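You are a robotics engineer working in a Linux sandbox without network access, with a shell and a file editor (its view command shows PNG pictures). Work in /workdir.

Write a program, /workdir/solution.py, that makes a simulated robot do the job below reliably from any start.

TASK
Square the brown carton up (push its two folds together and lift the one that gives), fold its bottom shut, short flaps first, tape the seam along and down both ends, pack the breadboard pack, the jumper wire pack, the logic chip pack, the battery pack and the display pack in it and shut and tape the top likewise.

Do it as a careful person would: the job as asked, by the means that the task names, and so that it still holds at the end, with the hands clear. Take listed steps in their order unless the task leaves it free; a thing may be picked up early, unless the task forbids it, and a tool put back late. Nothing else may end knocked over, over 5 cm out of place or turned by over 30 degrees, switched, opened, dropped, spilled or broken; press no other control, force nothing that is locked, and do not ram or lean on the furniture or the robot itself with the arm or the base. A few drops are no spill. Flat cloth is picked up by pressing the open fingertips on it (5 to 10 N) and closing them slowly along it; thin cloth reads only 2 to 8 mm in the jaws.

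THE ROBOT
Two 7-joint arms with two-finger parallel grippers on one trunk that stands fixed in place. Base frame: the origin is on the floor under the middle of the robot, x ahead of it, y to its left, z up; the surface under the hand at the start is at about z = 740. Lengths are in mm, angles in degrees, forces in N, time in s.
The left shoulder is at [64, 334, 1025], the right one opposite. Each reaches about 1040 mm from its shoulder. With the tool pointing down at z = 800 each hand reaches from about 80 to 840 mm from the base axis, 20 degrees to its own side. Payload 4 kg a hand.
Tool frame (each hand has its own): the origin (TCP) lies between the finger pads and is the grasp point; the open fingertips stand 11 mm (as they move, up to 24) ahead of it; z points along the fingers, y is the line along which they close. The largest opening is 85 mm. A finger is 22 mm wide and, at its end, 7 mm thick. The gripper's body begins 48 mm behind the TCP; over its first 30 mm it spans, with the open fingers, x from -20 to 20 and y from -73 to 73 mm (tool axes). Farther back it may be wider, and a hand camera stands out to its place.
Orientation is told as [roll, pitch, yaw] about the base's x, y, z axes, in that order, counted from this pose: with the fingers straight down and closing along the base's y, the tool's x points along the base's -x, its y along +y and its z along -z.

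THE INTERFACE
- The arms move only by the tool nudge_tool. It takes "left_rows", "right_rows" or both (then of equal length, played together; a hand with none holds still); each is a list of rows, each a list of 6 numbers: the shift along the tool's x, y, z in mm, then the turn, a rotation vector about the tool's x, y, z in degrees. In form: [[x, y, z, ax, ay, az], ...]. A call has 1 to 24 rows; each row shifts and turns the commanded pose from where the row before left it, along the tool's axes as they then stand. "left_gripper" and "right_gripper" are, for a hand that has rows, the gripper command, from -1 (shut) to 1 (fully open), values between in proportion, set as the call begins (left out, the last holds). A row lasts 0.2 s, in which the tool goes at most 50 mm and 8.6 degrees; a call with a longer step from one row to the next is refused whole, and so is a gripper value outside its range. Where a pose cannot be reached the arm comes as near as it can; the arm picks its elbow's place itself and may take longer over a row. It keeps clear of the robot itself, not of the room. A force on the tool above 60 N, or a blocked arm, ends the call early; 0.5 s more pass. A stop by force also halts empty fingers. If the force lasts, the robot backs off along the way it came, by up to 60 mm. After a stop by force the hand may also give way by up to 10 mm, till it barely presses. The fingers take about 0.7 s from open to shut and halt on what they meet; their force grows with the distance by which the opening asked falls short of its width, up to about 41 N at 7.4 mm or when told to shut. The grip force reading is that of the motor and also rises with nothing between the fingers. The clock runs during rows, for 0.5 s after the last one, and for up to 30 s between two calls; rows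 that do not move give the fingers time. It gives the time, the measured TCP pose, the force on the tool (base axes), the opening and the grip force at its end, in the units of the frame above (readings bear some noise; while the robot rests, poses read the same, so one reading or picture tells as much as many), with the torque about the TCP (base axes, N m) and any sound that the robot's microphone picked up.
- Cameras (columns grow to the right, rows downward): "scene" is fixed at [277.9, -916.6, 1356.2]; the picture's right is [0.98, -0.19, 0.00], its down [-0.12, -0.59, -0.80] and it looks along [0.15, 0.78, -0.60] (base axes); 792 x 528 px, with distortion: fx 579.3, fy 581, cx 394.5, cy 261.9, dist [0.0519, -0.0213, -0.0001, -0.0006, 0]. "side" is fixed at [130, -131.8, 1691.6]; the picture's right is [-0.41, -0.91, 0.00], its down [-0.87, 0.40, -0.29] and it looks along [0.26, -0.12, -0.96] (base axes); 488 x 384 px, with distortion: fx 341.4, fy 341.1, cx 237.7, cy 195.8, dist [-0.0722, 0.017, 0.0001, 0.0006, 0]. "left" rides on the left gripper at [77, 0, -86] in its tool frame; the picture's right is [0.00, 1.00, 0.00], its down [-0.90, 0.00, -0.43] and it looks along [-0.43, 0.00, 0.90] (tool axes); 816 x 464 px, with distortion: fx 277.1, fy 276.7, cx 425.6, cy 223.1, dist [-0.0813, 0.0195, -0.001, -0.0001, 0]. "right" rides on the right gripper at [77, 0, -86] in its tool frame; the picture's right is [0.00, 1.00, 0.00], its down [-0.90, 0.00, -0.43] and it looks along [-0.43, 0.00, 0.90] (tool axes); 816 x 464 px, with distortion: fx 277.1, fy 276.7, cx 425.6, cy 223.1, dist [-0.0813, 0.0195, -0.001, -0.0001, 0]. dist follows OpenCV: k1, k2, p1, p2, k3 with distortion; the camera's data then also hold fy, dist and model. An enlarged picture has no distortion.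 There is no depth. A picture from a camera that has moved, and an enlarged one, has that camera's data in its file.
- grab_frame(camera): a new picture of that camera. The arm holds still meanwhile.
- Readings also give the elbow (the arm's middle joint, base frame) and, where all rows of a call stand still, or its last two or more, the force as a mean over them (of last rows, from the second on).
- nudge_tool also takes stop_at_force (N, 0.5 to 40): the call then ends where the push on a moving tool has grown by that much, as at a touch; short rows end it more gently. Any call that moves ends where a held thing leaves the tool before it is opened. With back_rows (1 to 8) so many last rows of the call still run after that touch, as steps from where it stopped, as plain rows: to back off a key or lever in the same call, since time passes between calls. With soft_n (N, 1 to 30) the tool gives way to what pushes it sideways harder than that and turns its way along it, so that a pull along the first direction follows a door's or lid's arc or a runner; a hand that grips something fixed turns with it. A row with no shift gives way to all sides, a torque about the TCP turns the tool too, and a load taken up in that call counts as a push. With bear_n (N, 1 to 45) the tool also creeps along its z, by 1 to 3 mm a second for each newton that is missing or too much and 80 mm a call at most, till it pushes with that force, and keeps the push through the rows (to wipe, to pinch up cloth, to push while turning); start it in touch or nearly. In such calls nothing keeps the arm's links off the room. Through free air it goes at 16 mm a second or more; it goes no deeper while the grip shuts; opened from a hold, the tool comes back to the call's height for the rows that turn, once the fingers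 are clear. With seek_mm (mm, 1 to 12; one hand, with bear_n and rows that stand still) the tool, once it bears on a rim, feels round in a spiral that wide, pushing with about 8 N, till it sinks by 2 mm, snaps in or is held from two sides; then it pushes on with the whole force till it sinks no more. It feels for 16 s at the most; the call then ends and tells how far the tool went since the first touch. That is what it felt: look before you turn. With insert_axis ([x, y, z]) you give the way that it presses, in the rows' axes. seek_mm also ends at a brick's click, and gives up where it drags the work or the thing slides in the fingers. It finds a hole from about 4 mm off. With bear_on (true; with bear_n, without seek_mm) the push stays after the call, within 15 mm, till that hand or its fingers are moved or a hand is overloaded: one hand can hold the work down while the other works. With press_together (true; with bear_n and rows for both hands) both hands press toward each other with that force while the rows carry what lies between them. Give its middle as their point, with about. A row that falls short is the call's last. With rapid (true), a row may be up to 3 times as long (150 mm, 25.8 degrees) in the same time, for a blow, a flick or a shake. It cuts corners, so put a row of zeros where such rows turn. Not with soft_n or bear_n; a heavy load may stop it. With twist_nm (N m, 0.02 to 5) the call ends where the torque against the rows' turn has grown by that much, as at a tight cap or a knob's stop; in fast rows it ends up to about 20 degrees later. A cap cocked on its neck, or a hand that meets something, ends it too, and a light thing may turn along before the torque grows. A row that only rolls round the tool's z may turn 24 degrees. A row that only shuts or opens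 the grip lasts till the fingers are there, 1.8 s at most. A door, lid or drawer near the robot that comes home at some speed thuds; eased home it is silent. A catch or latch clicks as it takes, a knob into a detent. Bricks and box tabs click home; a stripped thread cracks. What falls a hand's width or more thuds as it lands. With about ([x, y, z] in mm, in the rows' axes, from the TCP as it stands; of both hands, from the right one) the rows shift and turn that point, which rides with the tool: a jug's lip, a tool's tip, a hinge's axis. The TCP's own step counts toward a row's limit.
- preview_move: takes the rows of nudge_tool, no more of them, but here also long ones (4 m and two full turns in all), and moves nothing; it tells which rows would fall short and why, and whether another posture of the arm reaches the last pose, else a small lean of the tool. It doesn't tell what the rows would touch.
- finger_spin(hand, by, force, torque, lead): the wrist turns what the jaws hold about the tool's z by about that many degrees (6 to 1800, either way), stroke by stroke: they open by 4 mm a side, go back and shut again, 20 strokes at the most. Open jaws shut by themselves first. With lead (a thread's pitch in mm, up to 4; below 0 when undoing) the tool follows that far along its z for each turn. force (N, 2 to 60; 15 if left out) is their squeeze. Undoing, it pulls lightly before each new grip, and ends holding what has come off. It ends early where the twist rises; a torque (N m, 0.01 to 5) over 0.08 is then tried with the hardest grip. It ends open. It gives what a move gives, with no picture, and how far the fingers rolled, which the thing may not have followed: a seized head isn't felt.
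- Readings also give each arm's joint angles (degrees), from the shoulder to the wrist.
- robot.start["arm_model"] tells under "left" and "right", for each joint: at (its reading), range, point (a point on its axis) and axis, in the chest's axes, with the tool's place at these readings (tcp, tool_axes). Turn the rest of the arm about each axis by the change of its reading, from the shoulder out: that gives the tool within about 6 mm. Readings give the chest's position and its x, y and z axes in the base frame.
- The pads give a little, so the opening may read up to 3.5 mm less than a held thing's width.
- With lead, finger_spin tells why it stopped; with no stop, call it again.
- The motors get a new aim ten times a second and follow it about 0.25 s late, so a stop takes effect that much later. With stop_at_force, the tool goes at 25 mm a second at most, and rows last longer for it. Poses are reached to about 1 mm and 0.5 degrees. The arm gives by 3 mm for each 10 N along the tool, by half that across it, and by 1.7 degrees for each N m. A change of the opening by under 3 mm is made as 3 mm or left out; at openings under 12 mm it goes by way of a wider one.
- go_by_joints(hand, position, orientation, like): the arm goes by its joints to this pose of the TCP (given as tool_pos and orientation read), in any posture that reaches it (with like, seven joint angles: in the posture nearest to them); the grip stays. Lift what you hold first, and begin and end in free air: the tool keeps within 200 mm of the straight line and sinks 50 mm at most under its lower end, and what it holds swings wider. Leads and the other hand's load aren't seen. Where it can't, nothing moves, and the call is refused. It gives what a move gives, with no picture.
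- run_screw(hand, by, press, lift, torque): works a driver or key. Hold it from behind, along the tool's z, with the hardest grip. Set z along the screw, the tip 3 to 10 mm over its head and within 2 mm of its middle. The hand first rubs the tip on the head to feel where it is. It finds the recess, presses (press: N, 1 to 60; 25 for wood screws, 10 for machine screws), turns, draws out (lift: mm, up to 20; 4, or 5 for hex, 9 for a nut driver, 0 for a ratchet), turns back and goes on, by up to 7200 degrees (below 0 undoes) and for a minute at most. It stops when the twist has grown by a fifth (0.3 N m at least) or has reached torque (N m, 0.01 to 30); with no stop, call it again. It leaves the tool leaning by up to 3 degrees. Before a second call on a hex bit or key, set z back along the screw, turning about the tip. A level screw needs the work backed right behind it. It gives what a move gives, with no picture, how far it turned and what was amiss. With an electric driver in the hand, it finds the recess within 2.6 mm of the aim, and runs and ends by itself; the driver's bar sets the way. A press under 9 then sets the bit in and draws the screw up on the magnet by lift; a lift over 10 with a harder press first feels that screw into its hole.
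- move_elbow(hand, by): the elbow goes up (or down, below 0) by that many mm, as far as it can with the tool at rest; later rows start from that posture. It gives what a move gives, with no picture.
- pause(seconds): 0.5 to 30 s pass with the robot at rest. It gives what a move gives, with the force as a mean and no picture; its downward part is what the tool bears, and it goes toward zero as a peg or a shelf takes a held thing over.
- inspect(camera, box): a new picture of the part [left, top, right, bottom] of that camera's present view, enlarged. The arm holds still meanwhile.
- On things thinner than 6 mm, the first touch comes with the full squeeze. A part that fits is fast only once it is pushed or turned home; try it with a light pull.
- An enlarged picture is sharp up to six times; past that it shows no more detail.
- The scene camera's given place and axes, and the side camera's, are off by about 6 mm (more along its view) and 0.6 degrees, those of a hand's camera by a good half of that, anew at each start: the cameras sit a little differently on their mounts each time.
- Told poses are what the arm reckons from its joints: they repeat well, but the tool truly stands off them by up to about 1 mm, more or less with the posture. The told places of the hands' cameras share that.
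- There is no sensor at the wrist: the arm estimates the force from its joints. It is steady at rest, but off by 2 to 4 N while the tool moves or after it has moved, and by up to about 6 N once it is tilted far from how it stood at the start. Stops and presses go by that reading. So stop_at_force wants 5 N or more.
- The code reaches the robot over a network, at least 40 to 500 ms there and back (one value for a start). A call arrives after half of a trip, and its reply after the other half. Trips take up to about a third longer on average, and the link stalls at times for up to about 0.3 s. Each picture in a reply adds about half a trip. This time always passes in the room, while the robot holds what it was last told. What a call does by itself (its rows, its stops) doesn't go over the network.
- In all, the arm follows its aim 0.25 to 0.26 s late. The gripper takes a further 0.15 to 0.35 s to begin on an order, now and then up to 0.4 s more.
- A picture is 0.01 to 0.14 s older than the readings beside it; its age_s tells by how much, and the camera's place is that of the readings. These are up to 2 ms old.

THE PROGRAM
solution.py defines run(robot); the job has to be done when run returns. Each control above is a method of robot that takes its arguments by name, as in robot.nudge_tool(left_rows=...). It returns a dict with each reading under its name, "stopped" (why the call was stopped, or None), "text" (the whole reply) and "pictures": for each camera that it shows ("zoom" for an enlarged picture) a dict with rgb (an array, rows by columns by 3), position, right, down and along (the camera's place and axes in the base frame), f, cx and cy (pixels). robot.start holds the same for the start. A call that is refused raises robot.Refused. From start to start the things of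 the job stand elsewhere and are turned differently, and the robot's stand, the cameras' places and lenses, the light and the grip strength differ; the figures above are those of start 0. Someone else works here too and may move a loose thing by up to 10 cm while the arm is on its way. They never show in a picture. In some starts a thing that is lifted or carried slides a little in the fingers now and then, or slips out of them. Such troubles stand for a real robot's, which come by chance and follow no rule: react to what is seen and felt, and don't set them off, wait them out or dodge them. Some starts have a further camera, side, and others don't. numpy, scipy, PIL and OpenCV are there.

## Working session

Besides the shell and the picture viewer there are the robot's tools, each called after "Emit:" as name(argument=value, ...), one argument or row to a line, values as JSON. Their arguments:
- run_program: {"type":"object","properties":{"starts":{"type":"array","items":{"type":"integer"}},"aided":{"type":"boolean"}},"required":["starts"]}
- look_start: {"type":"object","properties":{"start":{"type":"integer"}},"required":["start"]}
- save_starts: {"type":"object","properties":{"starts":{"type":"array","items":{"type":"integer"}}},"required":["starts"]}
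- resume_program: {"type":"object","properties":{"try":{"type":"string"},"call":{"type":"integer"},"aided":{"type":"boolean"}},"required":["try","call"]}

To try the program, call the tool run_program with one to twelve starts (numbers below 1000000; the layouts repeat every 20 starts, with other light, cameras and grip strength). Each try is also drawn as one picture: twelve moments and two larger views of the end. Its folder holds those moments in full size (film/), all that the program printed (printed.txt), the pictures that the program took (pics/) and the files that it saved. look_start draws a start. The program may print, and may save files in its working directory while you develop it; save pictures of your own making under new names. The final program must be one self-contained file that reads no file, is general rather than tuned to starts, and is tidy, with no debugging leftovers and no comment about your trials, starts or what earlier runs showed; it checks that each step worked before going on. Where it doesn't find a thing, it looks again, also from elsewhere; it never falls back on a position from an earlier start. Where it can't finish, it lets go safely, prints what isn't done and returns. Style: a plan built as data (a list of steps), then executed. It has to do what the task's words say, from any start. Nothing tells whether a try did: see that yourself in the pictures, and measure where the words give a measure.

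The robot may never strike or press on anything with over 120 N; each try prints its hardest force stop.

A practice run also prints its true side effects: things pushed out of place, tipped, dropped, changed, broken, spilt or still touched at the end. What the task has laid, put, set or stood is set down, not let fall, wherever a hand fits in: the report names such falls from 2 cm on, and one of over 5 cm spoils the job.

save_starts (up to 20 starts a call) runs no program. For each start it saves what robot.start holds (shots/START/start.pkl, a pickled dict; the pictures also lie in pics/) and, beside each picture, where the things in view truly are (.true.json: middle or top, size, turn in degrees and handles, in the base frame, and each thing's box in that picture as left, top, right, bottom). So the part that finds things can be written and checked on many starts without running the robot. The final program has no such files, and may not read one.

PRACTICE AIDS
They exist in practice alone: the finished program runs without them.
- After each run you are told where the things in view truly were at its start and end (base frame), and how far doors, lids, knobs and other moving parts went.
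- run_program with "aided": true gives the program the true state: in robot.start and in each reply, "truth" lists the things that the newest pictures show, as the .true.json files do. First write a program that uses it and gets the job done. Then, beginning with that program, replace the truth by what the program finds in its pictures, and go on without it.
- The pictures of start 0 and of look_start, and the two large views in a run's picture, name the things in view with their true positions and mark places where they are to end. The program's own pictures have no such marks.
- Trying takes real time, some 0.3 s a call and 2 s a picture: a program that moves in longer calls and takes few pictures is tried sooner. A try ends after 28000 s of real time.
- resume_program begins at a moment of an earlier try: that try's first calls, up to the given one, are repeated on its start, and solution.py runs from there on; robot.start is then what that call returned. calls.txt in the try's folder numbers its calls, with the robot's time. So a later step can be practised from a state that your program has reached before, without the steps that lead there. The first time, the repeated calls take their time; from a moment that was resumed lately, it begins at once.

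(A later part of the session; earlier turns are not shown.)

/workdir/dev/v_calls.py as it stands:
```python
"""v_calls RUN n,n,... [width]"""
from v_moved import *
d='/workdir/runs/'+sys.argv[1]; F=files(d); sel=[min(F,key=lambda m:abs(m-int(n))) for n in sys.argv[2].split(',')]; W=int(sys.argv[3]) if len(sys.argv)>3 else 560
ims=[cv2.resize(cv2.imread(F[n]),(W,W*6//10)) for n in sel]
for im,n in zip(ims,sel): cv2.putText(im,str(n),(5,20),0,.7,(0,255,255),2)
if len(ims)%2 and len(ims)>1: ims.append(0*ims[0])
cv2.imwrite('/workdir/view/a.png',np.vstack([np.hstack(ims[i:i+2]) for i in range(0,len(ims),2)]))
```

Emit:
run_program(
  starts=[0,8,1,15],
  aided=true,
)

```text
start 0: the program ran to its end; ended at 203 s after 100 calls; force stops 0; side effects: none; picture: runs/063_start0/film.png
truly, at the start (base frame, mm): brown carton middle [425.0, -276.0, 742.0], turned -89.0 degrees; breadboard pack middle [325.0, 36.0, 753.0], turned -102.0 degrees; brown carton inside top [386.0, -277.0, 818.0], turned -89.0 degrees; jumper wire pack middle [297.0, -45.0, 758.0], turned -102.0 degrees; logic chip pack middle [438.0, 14.0, 756.0], turned -102.0 degrees; battery pack middle [399.0, -64.0, 757.0], turned -102.0 degrees; display pack middle [488.0, -82.0, 755.0], turned -102.0 degrees; black goods tray middle [395.0, -20.0, 746.0], turned -102.0 degrees; orange resistor module middle [528.0, 198.0, 767.0], turned -90.0 degrees; brown carton back wall middle [428.0, -426.0, 751.0], turned to 178.0 degrees (shut 90.0, open 0.0); brown carton left bottom flap middle [345.0, -248.0, 748.0], turned to 0.0 degrees (shut 90.0, open 0.0); brown carton left wall middle [425.0, -246.0, 748.0], turned to 2.0 degrees (shut 90.0, open 0.0); brown carton right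 wall middle [428.0, -457.0, 744.0], turned to 2.0 degrees (shut 90.0, open 0.0); red tape gun middle [427.0, -593.0, 769.0], turned -4.0 degrees; brown carton back top flap middle [512.0, -425.0, 751.0], turned to 0.0 degrees (shut 90.0, open 0.0); brown carton back bottom flap middle [344.0, -428.0, 751.0], turned to 0.0 degrees (shut 90.0, open 0.0)
truly, at the end (base frame, mm): brown carton middle [308.0, -252.0, 861.0], turned -99.0 degrees; breadboard pack middle [325.0, 36.0, 753.0], turned -102.0 degrees; brown carton inside top [384.0, -264.0, 901.0], turned -99.0 degrees; jumper wire pack middle [297.0, -45.0, 758.0], turned -102.0 degrees; logic chip pack middle [438.0, 14.0, 756.0], turned -102.0 degrees; battery pack middle [399.0, -64.0, 757.0], turned -102.0 degrees; display pack middle [488.0, -82.0, 755.0], turned -102.0 degrees; brown carton right bottom flap middle [366.0, -370.0, 941.0], turned to -0.0 degrees (shut 90.0, open 0.0); brown carton right wall middle [366.0, -370.0, 861.0], turned to 89.7 degrees (shut 90.0, open 0.0); red tape gun middle [445.0, -434.0, 789.0], turned -120.0 degrees; brown carton back bottom flap middle [459.0, -277.0, 945.0], turned to 0.0 degrees (shut 90.0, open 0.0); brown carton right top flap middle [366.0, -370.0, 782.0], turned to -0.0 degrees (shut 90.0, open 0.0); brown resistor module middle [528.0, 243.0, 767.0], turned -90.0 degrees; transistor module middle [528.0, 288.0, 767.0], turned -90.0 degrees; orange resistor module middle [528.0, 198.0, 767.0], turned -90.0 degrees; brown carton back wall middle [459.0, -277.0, 861.0], turned to 90.3 degrees (shut 90.0, open 0.0)
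truly, parts that move: brown carton back wall turns from 90 (shut) to 0 (open) degrees: 178 at the start, 45.1 to 178 on the way, 90.3 at the end; brown carton left bottom flap turns from 90 (shut) to 0 (open) degrees: 0 at the start, 0 to 0 on the way, -0 at the end; brown carton left wall turns from 90 (shut) to 0 (open) degrees: 2 at the start, 2 to 117.8 on the way, 89.7 at the end; brown carton right wall turns from 90 (shut) to 0 (open) degrees: 2 at the start, 2 to 134.9 on the way, 89.7 at the end; brown carton back top flap turns from 90 (shut) to 0 (open) degrees: 0 at the start, -0.3 to 0 on the way, -0.3 at the end; brown carton back bottom flap turns from 90 (shut) to 0 (open) degrees: 0 at the start, 0 to 0 on the way, 0 at the end; brown carton right top flap turns from 90 (shut) to 0 (open) degrees: -0 at the start, -0 to -0 on the way, -0 at the end; brown carton left top flap turns from 90 (shut) to 0 (open) degrees: 0 at the start, 0 to 0 on the way, -0 at the end
Could not nose: a pose was out of reach.
Could not nose: the tape gun has fallen over.
Could not nose: a pose was out of reach.
Could not nose: a pose was out of reach.
Could not nose: a pose was out of reach.
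The carton is packed, and taped at the bottom and at the top.

start 8: the program ran to its end; ended at 219 s after 100 calls; force stops 0; side effects: none; picture: runs/063_start8/film.png
truly, at the start (base frame, mm): brown carton middle [434.0, -113.0, 742.0], turned -90.0 degrees; breadboard pack middle [414.0, 287.0, 753.0], turned 166.0 degrees; brown carton inside top [395.0, -113.0, 818.0], turned -90.0 degrees; jumper wire pack middle [334.0, 317.0, 758.0], turned 166.0 degrees; logic chip pack middle [387.0, 175.0, 756.0], turned 166.0 degrees; battery pack middle [311.0, 217.0, 757.0], turned 166.0 degrees; display pack middle [288.0, 129.0, 755.0], turned 166.0 degrees; orange resistor module middle [528.0, 348.0, 767.0], turned -90.0 degrees; link module middle [579.0, 348.0, 767.0], turned -90.0 degrees; brown resistor module middle [528.0, 393.0, 767.0], turned -90.0 degrees; carton leaflet middle [711.0, -78.0, 873.0], turned -108.0 degrees; brown carton left top flap middle [514.0, -83.0, 748.0], turned to 0.0 degrees (shut 90.0, open 0.0); brown carton front top flap middle [518.0, -114.0, 742.0], turned to 0.0 degrees (shut 90.0, open 0.0); transistor module middle [630.0, 348.0, 767.0], turned -90.0 degrees; link module middle [579.0, 393.0, 767.0], turned -90.0 degrees; brown carton back top flap middle [518.0, -263.0, 751.0], turned to 0.0 degrees (shut 90.0, open 0.0)
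truly, at the end (base frame, mm): brown carton middle [309.0, -223.0, 861.0], turned -99.0 degrees; breadboard pack middle [414.0, 287.0, 753.0], turned 166.0 degrees; brown carton inside top [385.0, -235.0, 901.0], turned -99.0 degrees; jumper wire pack middle [334.0, 317.0, 758.0], turned 166.0 degrees; logic chip pack middle [387.0, 175.0, 756.0], turned 166.0 degrees; battery pack middle [311.0, 217.0, 757.0], turned 166.0 degrees; display pack middle [288.0, 129.0, 755.0], turned 166.0 degrees; brown carton right bottom flap middle [367.0, -342.0, 941.0], turned to -0.0 degrees (shut 90.0, open 0.0); red tape gun middle [434.0, -460.0, 789.0], turned -144.0 degrees; brown carton right wall middle [368.0, -342.0, 861.0], turned to 88.8 degrees (shut 90.0, open 0.0); black goods tray middle [355.0, 219.0, 746.0], turned 166.0 degrees; brown carton right top flap middle [367.0, -342.0, 782.0], turned to -0.0 degrees (shut 90.0, open 0.0); brown carton back bottom flap middle [460.0, -250.0, 945.0], turned to 0.0 degrees (shut 90.0, open 0.0); orange resistor module middle [528.0, 348.0, 767.0], turned -90.0 degrees; brown resistor module middle [528.0, 393.0, 767.0], turned -90.0 degrees; brown carton back wall middle [460.0, -250.0, 861.0], turned to 91.2 degrees (shut 90.0, open 0.0)
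truly, parts that move: brown carton left top flap turns from 90 (shut) to 0 (open) degrees: 0 at the start, 0 to 0 on the way, -0 at the end; brown carton front top flap turns from 90 (shut) to 0 (open) degrees: 0 at the start, -0.9 to 0.1 on the way, -0.9 at the end; brown carton back top flap turns from 90 (shut) to 0 (open) degrees: 0 at the start, 0 to 0.4 on the way, 0.2 at the end; brown carton left wall turns from 90 (shut) to 0 (open) degrees: 2 at the start, 2 to 134.9 on the way, 88.8 at the end; brown carton left bottom flap turns from 90 (shut) to 0 (open) degrees: 0 at the start, 0 to 0 on the way, -0 at the end; brown carton front bottom flap turns from 90 (shut) to 0 (open) degrees: 0 at the start, 0 to 0.1 on the way, 0.1 at the end; brown carton back wall turns from 90 (shut) to 0 (open) degrees: 178 at the start, 45.1 to 178 on the way, 91.2 at the end; brown carton back bottom flap turns from 90 (shut) to 0 (open) degrees: 0 at the start, 0 to 0 on the way, 0 at the end
Could not nose: a pose was out of reach.
Could not nose: the tape gun has fallen over.
Could not nose: a pose was out of reach.
Could not nose: a pose was out of reach.
Could not nose: a pose was out of reach.
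The carton is packed, and taped at the bottom and at the top.

start 1: the program ran to its end; ended at 460 s after 245 calls; force stops 3, the hardest at 70 N; side effects: none; picture: runs/063_start1/film.png
truly, at the start (base frame, mm): brown carton middle [486.0, -227.0, 742.0], turned -90.0 degrees; breadboard pack middle [363.0, 66.0, 753.0], turned -81.0 degrees; brown carton inside top [446.0, -227.0, 818.0], turned -90.0 degrees; jumper wire pack middle [368.0, -19.0, 758.0], turned -81.0 degrees; logic chip pack middle [477.0, 87.0, 756.0], turned -81.0 degrees; battery pack middle [469.0, 1.0, 757.0], turned -81.0 degrees; display pack middle [559.0, 16.0, 755.0], turned -81.0 degrees; brown carton back wall middle [485.0, -376.0, 751.0], turned to 178.0 degrees (shut 90.0, open 0.0); brown carton back top flap middle [569.0, -377.0, 751.0], turned to 0.0 degrees (shut 90.0, open 0.0); brown carton right wall middle [485.0, -407.0, 744.0], turned to 2.0 degrees (shut 90.0, open 0.0); brown carton back bottom flap middle [402.0, -376.0, 751.0], turned to 0.0 degrees (shut 90.0, open 0.0); brown carton right top flap middle [565.0, -407.0, 744.0], turned to -0.0 degrees (shut 90.0, open 0.0); brown carton left wall middle [486.0, -196.0, 748.0], turned to 2.0 degrees (shut 90.0, open 0.0); brown carton front top flap middle [569.0, -227.0, 742.0], turned to 0.0 degrees (shut 90.0, open 0.0); brown carton right bottom flap middle [405.0, -406.0, 744.0], turned to -0.0 degrees (shut 90.0, open 0.0); brown carton left top flap middle [566.0, -197.0, 748.0], turned to 0.0 degrees (shut 90.0, open 0.0)
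truly, at the end (base frame, mm): brown carton middle [307.0, -171.0, 861.0], turned -69.0 degrees; breadboard pack middle [362.0, 78.0, 753.0], turned -82.0 degrees; brown carton inside top [379.0, -144.0, 901.0], turned -69.0 degrees; jumper wire pack middle [365.0, -8.0, 758.0], turned -82.0 degrees; logic chip pack middle [476.0, 97.0, 756.0], turned -82.0 degrees; battery pack middle [466.0, 10.0, 757.0], turned -82.0 degrees; display pack middle [556.0, 23.0, 755.0], turned -82.0 degrees; red tape gun middle [304.0, -439.0, 767.0], turned 81.0 degrees; orange resistor module middle [578.0, 248.0, 767.0], turned -90.0 degrees; brown resistor module middle [578.0, 293.0, 767.0], turned -90.0 degrees; transistor module middle [578.0, 338.0, 767.0], turned -90.0 degrees; link module middle [629.0, 248.0, 767.0], turned -90.0 degrees; link module middle [629.0, 293.0, 767.0], turned -90.0 degrees; brown carton right bottom flap middle [419.0, -251.0, 941.0], turned to 8.1 degrees (shut 90.0, open 0.0); orange resistor module middle [629.0, 338.0, 767.0], turned -90.0 degrees; brown carton left bottom flap middle [345.0, -57.0, 941.0], turned to -0.0 degrees (shut 90.0, open 0.0)
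truly, parts that move: brown carton back wall turns from 90 (shut) to 0 (open) degrees: 178 at the start, 45.1 to 178 on the way, 100.2 at the end; brown carton back top flap turns from 90 (shut) to 0 (open) degrees: 0 at the start, -0.9 to 1.3 on the way, 1.1 at the end; brown carton right wall turns from 90 (shut) to 0 (open) degrees: 2 at the start, 2 to 134.9 on the way, 79.8 at the end; brown carton back bottom flap turns from 90 (shut) to 0 (open) degrees: 0 at the start, -0.7 to 1.5 on the way, -0.7 at the end; brown carton right top flap turns from 90 (shut) to 0 (open) degrees: -0 at the start, -0 to 1.4 on the way, 1.1 at the end; brown carton left wall turns from 90 (shut) to 0 (open) degrees: 2 at the start, 2 to 134.9 on the way, 83.3 at the end; brown carton front top flap turns from 90 (shut) to 0 (open) degrees: 0 at the start, -1.1 to 0.2 on the way, -0.6 at the end; brown carton right bottom flap turns from 90 (shut) to 0 (open) degrees: -0 at the start, -1.4 to 8.2 on the way, 8.1 at the end
Could not right: the fingers did not close on the tape gun.
Could not right: the arm was stopped: stopped in row 9 (right hand): the force on the tool passed its limit at 64 N (the readings are from after the stop); the commanded pose is now the measured one.
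Could not right: the arm was stopped: stopped in row 9 (right hand): the force on the tool passed its limit at 70 N (the readings are from after the stop); the commanded pose is now the measured one.
Could not right: the arm was stopped: stopped in row 9 (right hand): the force on the tool passed its limit at 60 N (the readings are from after the stop); the commanded pose is now the measured one.
Could not over: the arm was stopped: stopped in row 6 (right hand): the arm was blocked (forearm on something outside); the commanded pose is now the measured one.
Could not over: the tape gun has fallen over.
Could not over: the arm was stopped: stopped in row 22 (right hand): the arm was blocked; the commanded pose is now the measured one.
Could not over: the arm was stopped: stopped in row 4 (right hand): the arm was blocked (forearm on something outside); the commanded pose is now the measured one.
Could not over: the arm was stopped: stopped in row 2 (right hand): the arm was blocked (forearm on something outside); the commanded pose is now the measured one.
The carton is packed, and taped at the bottom and at the top.

start 15: the program ran to its end; ended at 379 s after 237 calls; force stops 0; side effects: tape gun on the floor; picture: runs/063_start15/film.png
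truly, at the start (base frame, mm): brown carton middle [471.0, -154.0, 742.0], turned -110.0 degrees; breadboard pack middle [387.0, 159.0, 753.0], turned -95.0 degrees; brown carton inside top [433.0, -141.0, 818.0], turned -110.0 degrees; jumper wire pack middle [370.0, 76.0, 758.0], turned -95.0 degrees; logic chip pack middle [502.0, 152.0, 756.0], turned -95.0 degrees; battery pack middle [473.0, 70.0, 757.0], turned -95.0 degrees; display pack middle [564.0, 63.0, 755.0], turned -95.0 degrees; black goods tray middle [463.0, 113.0, 746.0], turned -95.0 degrees; brown carton left top flap middle [556.0, -153.0, 748.0], turned to 0.0 degrees (shut 90.0, open 0.0); brown carton front top flap middle [550.0, -182.0, 742.0], turned to 0.0 degrees (shut 90.0, open 0.0); brown carton left wall middle [481.0, -126.0, 748.0], turned to 2.0 degrees (shut 90.0, open 0.0); brown carton back top flap middle [499.0, -324.0, 751.0], turned to 0.0 degrees (shut 90.0, open 0.0); brown carton back wall middle [420.0, -295.0, 751.0], turned to 178.0 degrees (shut 90.0, open 0.0); brown carton right top flap middle [485.0, -351.0, 744.0], turned to -0.0 degrees (shut 90.0, open 0.0); brown carton right wall middle [410.0, -324.0, 744.0], turned to 2.0 degrees (shut 90.0, open 0.0); orange resistor module middle [578.0, 348.0, 767.0], turned -90.0 degrees
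truly, at the end (base frame, mm): brown carton middle [365.0, -561.0, 861.0], turned -101.0 degrees; breadboard pack middle [387.0, 159.0, 753.0], turned -95.0 degrees; jumper wire pack middle [370.0, 76.0, 758.0], turned -95.0 degrees; logic chip pack middle [502.0, 152.0, 756.0], turned -95.0 degrees; battery pack middle [473.0, 70.0, 757.0], turned -95.0 degrees; display pack middle [564.0, 63.0, 755.0], turned -95.0 degrees; orange resistor module middle [578.0, 348.0, 767.0], turned -90.0 degrees; black goods tray middle [463.0, 113.0, 746.0], turned -95.0 degrees; brown resistor module middle [578.0, 393.0, 767.0], turned -90.0 degrees; link module middle [629.0, 348.0, 767.0], turned -90.0 degrees; transistor module middle [578.0, 438.0, 767.0], turned -90.0 degrees; link module middle [629.0, 393.0, 767.0], turned -90.0 degrees; transistor module middle [680.0, 348.0, 767.0], turned -90.0 degrees; orange resistor module middle [629.0, 438.0, 767.0], turned -90.0 degrees; orange resistor module middle [680.0, 393.0, 767.0], turned -90.0 degrees; link module middle [680.0, 438.0, 767.0], turned -90.0 degrees
truly, parts that move: brown carton left top flap turns from 90 (shut) to 0 (open) degrees: 0 at the start, 0 to 0 on the way, -0 at the end; brown carton front top flap turns from 90 (shut) to 0 (open) degrees: 0 at the start, 0 to 0.1 on the way, 0.1 at the end; brown carton left wall turns from 90 (shut) to 0 (open) degrees: 2 at the start, 2 to 134.9 on the way, 89.8 at the end; brown carton back top flap turns from 90 (shut) to 0 (open) degrees: 0 at the start, 0 to 0.1 on the way, 0.1 at the end; brown carton back wall turns from 90 (shut) to 0 (open) degrees: 178 at the start, 45.1 to 178 on the way, 90.2 at the end; brown carton right top flap turns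 from 90 (shut) to 0 (open) degrees: -0 at the start, -0 to -0 on the way, -0 at the end; brown carton right wall turns from 90 (shut) to 0 (open) degrees: 2 at the start, 2 to 134.9 on the way, 89.8 at the end; brown carton left bottom flap turns from 90 (shut) to 0 (open) degrees: 0 at the start, 0 to 1.4 on the way, 1.4 at the end
Could not right: the tape gun was not found.
Could not right: the tape gun was not found.
Could not right: the tape gun was not found.
Could not right: the tape gun was not found.
Could not right: the tape gun was not found.
The carton is packed, and taped at the bottom and at the top.
```

```bash
cd /workdir && for s in 1 15; do echo "--- $s"; sed -n '/== test/,$p' runs/063_start$s/log.txt | grep -v "^trouble\|J#" | sed 's/|l d[^|]*|/|/; s/| C(.*[0-9] (/| (/' | cut -c1-165 | head -42; done; for s in 0 8; do grep -A1 "TROUBLE" runs/063_start$s/log.txt | head -2 | cut -c1-260; done
```

```text
--- 1
== test E
  gun #42 (456.8,-587.5) -1 up(0.0,0.0,10.0) err (0.8,3.5,0.0) 0.2
  gun #44 (456.7,-588.5) -1 up(0.0,0.0,10.0) err (0.7,2.5,0.0) 0.3
gun #49 t122 |r d(-0.0,-0.3,0.2) F(0,0,-5) w22 M-0.14 R(240.7,-368.1,-40.5) | C(345,-221,861)y-100 t90 lw=88
  ok True
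== test right
  gun #55 None
  TXT#56 stopped in row 7 (right hand): the held thing left the tool; the commanded pose is now the measured one
  gun #58 (429.9,-300.5) 14 up(1.1,9.9,0.0)
  gun #59 None
  gun #62 (464.2,47.9) 157 up(4.5,-8.9,0.0) err (33.2,352.9,-0.3) 143.1
TROUBLE the fingers did not close on the tape gun ['put_gun_down:1708', 'see_gun_to:1722', 'tip_gun:1640', 'lift_gun:1612']
  gun #73 None
  gun #77 (488.9,-32.6) -154 up(4.5,8.9,0.0)
  gun #78 None
  gun #81 None
  gun #84 None
  gun #87 None
  gun #90 (548.9,-253.7) 42 up(-1.3,9.9,0.0)
  TXT#94 stopped in row 9 (right hand): the force on the tool passed its limit at 64 N (the readings are from after the stop); the commanded pose is now the measured
TROUBLE the arm was stopped: stopped in row 9 (right hand): the force on the tool passed its limit at 64 N (the readings are from after the stop); the commanded pose
  gun #99 None
  gun #103 None
  gun #106 None
  gun #109 None
  gun #112 (524.2,-322.5) 45 up(-3.5,9.4,0.0)
  gun #113 None
  gun #116 None
  gun #119 None
  gun #122 (433.1,-308.3) 12 up(1.0,10.0,0.0) err (0.1,2.7,3.1) 0.1
  TXT#126 stopped in row 9 (right hand): the force on the tool passed its limit at 70 N (the readings are from after the stop); the commanded pose is now the measure
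TROUBLE the arm was stopped: stopped in row 9 (right hand): the force on the tool passed its limit at 70 N (the readings are from after the stop); the commanded pose
  gun #131 None
  gun #134 None
  gun #137 None
  gun #140 None
  gun #143 (566.4,-288.9) 37 up(-2.0,0.0,-9.8)
  gun #144 None
  gun #147 None
  gun #150 None
  gun #153 None
  gun #156 (542.1,-277.0) 43 up(-1.2,0.0,-9.9)
--- 15
== test E
  gun #63 (481.3,-558.2) -0 up(0.0,0.0,10.0) err (1.3,3.8,0.0) -0.3
  gun #65 (482.0,-559.5) -0 up(0.0,0.0,10.0) err (2.0,2.5,0.0) -0.1
gun #70 t149 |r d(-0.7,-0.1,-0.2) F(1,1,-4) w22 M-0.30 R(262.5,-336.5,-40.4) | C(346,-222,861)y-100 t90
  ok True
== test right
  gun #76 None
  gun #78 None
  gun #81 None
  gun #84 None
  gun #87 (347.6,-493.4) -10 up(5.0,-8.6,0.0) err (-1.4,1.6,0.7) 1.0
  gun #88 None
  gun #91 (348.8,-493.4) -10 up(5.1,-8.6,0.0) err (-0.2,1.6,0.6) 1.0
  TXT#98 stopped in row 3 (right hand): the held thing left the tool; the commanded pose is now the measured one
gun #100 t190 |r d(-0.3,-0.0,2.1) F(2,-0,-3) w54 M0.14 R(68.0,-268.7,52.6) | C(346,-222,861)y-100 t90
  TXT#103 stopped in row 5 (right hand): touch
tipped #103 t196 |r d(0.0,0.0,0.0) F(1,0,0) w54 | (-0.2,-0.3,6.2)
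  gun #106 (369.0,-518.6) -48 up(0.0,0.0,10.0) err (2.0,0.4,0.0) 0.1
  gun #110 (368.7,-517.4) -49 up(0.0,0.0,10.0) err (1.7,1.6,0.0) -0.8
  gun #113 None
gun #118 t222 |r d(0.6,0.9,-0.2) F(0,2,-4) w22 M-0.03 R(75.6,-416.2,150.6) | C(346,-222,861)y-100 t90
  grip #120 None
  TXT#121 stopped in row 6 (right hand): touch
laid #121 t227 |r d(0.0,0.0,0.0) F(1,-0,-1) w22 M-0.07 R(261.6,-335.7,-40.4) | (96.8,0.0)
  TXT#124 stopped in row 6 (right hand): touch
eased #124 t236 |r d(0.0,0.0,0.0) F(-2,-0,0) w22 M0.11 R(259.6,-335.2,-143.1) | (0.5)
  gun #127 (480.3,-558.3) -0 up(0.0,0.0,10.0) err (1.3,2.7,0.0) -0.5
  ok True
== test over
  gun #130 (480.3,-558.1) -1 up(0.0,0.0,10.0) err (1.3,2.9,0.0) -0.8
  gun #132 (480.2,-558.4) -1 up(0.0,0.0,10.0) err (1.2,2.6,0.0) -0.7
gun #137 t252 |r d(-1.4,0.6,-0.2) F(1,1,-4) w22 M-0.15 R(259.6,-336.6,-40.4) | C(346,-222,861)y-100 t90
  ok True
== test right
  gun #143 None
  gun #146 None
  gun #149 None
  gun #152 None
  gun #155 None
  gun #158 None
TROUBLE the tape gun was not found ['put_gun_down:1707', 'look_at_gun:1139']
  gun #161 None
TROUBLE a pose was out of reach ['nose:1964', 'release:1958', 'move:267']
trouble #72 t164 |l d(0.5,0.1,-0.9) F(-1,-1,-2) w85 |r d(0.0,0.0,0.0) F(1,2,-5) w22 M0.10 R(-6.4,-338.8,34.8) | C(310,-257,861)y-100 t90 [51.3, 26.3, -12.1, 64.7, 1.6, 64.5, 8.6] [-38.8, 53.9, -22.3, 52.2, -3.5, 117.2, -101.2]
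TROUBLE a pose was out of reach ['nose:1964', 'release:1958', 'move:267']
trouble #72 t176 |l d(0.0,-0.1,0.3) F(-1,2,1) w85 |r d(0.0,0.0,0.0) F(2,-0,-4) w22 M-0.05 R(-12.0,-340.1,13.9) | C(309,-223,861)y-99 t90 [49.5, 21.7, -9.9, 71.3, -1.8, 62.8, 12.6] [-39.7, 56.3, -26.4, 55.3, -6.1, 117.4, -100.1]
```

```bash
cd /workdir && ./py dev/v_calls.py 063_start1 54,58,62,77,122,127 600; cp view/a.png view/b.png;  ./py dev/v_calls.py 063_start15 75,78,81,84,113,120 600; sed -n '/== test right/,$p' runs/063_start1/log.txt | grep -m1 -B1 -A1 "fingers did not" | cut -c1-200
```

```text
  gun #62 (464.2,47.9) 157 up(4.5,-8.9,0.0) err (33.2,352.9,-0.3) 143.1
TROUBLE the fingers did not close on the tape gun ['put_gun_down:1708', 'see_gun_to:1722', 'tip_gun:1640', 'lift_gun:1612']
trouble #68 t161 |l d(-0.1,-0.4,0.5) F(1,0,0) w85 |r d(-1.1,-0.6,1.1) F(0,0,0) w0 | C(370,-169,861)y-85 t90 ltf=2 lw=94 [17.2, 2.2, 1.7, 114.0, 5.4, 49.4, -18.4] [18.4, 58.6, -56.2, 83.3, 51.1, 65.9, 
```

View /workdir/view/b.png

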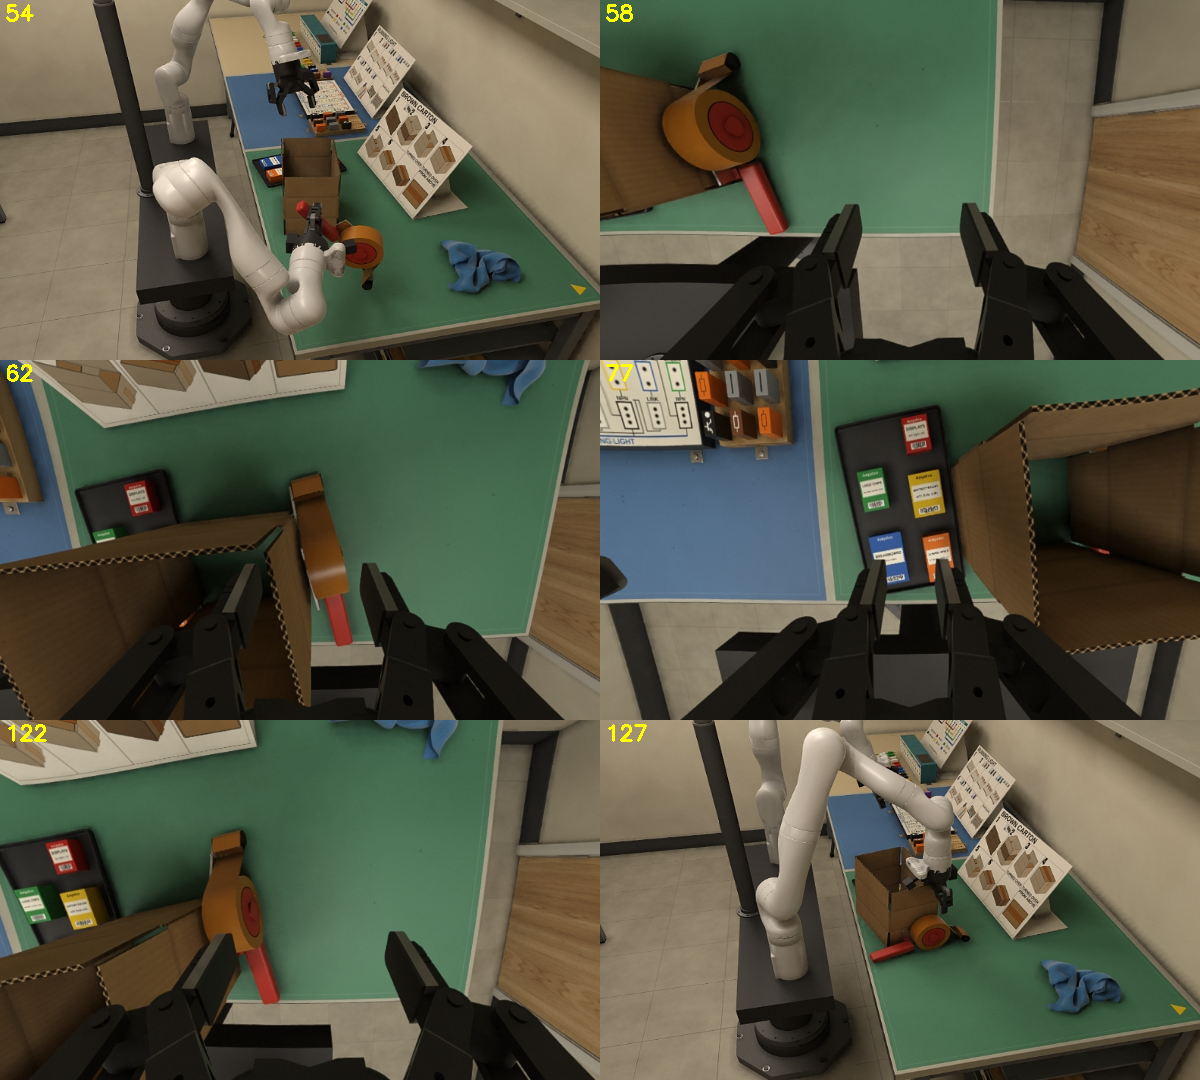

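View /workdir/view/a.png

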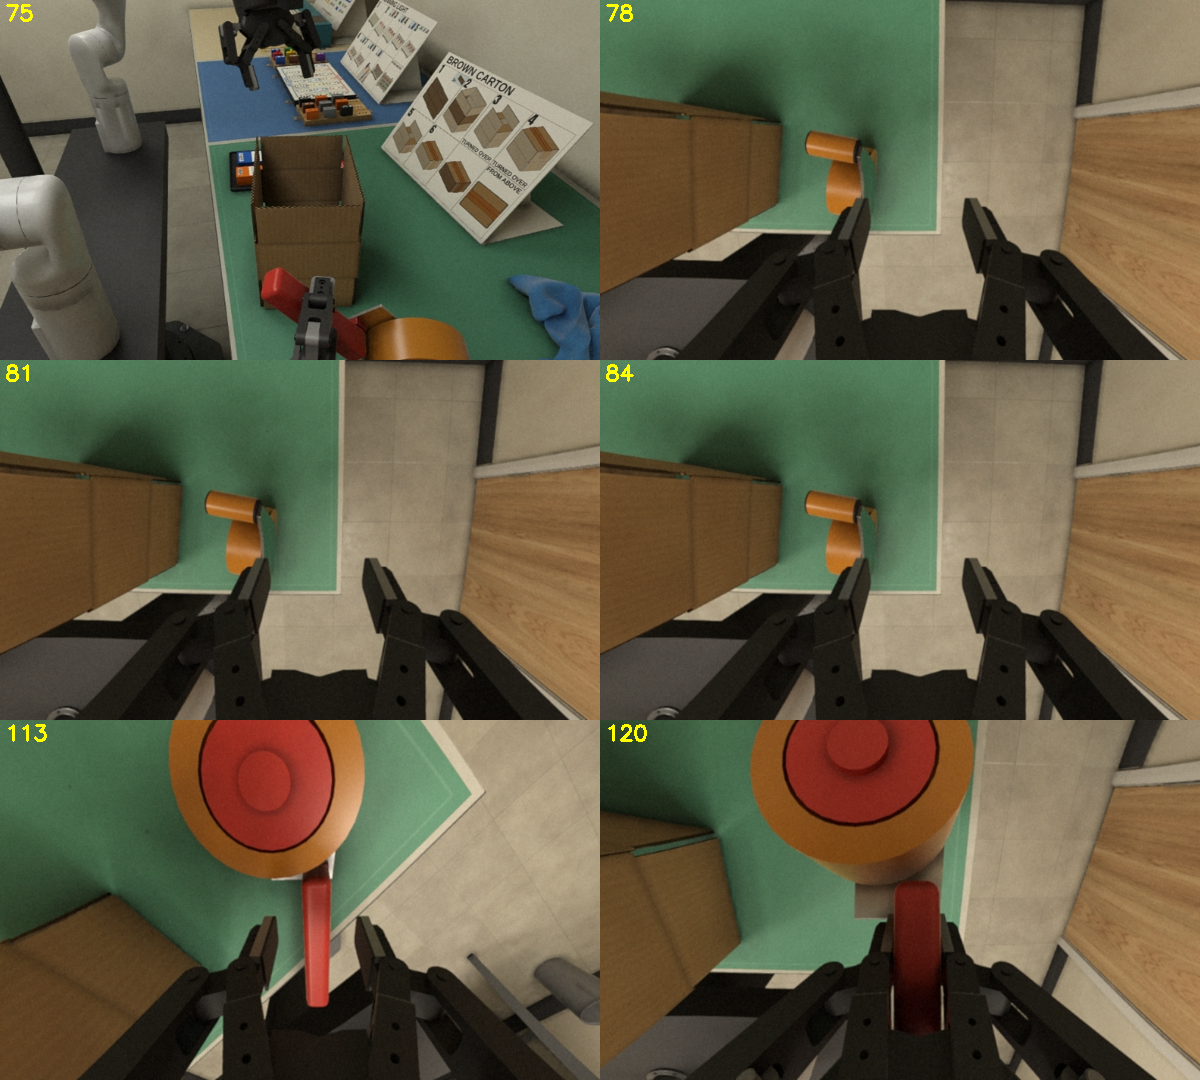

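```bash
cd /workdir && wc -l src/*
```

```text
  318 src/a_base.py
  151 src/b_model.py
  303 src/c_eyes.py
   93 src/c_real.py
   25 src/c_truth.py
  137 src/c_view.py
  836 src/d_job.py
   26 src/e_run.py
   88 src/z_dev.py
 1977 total
```

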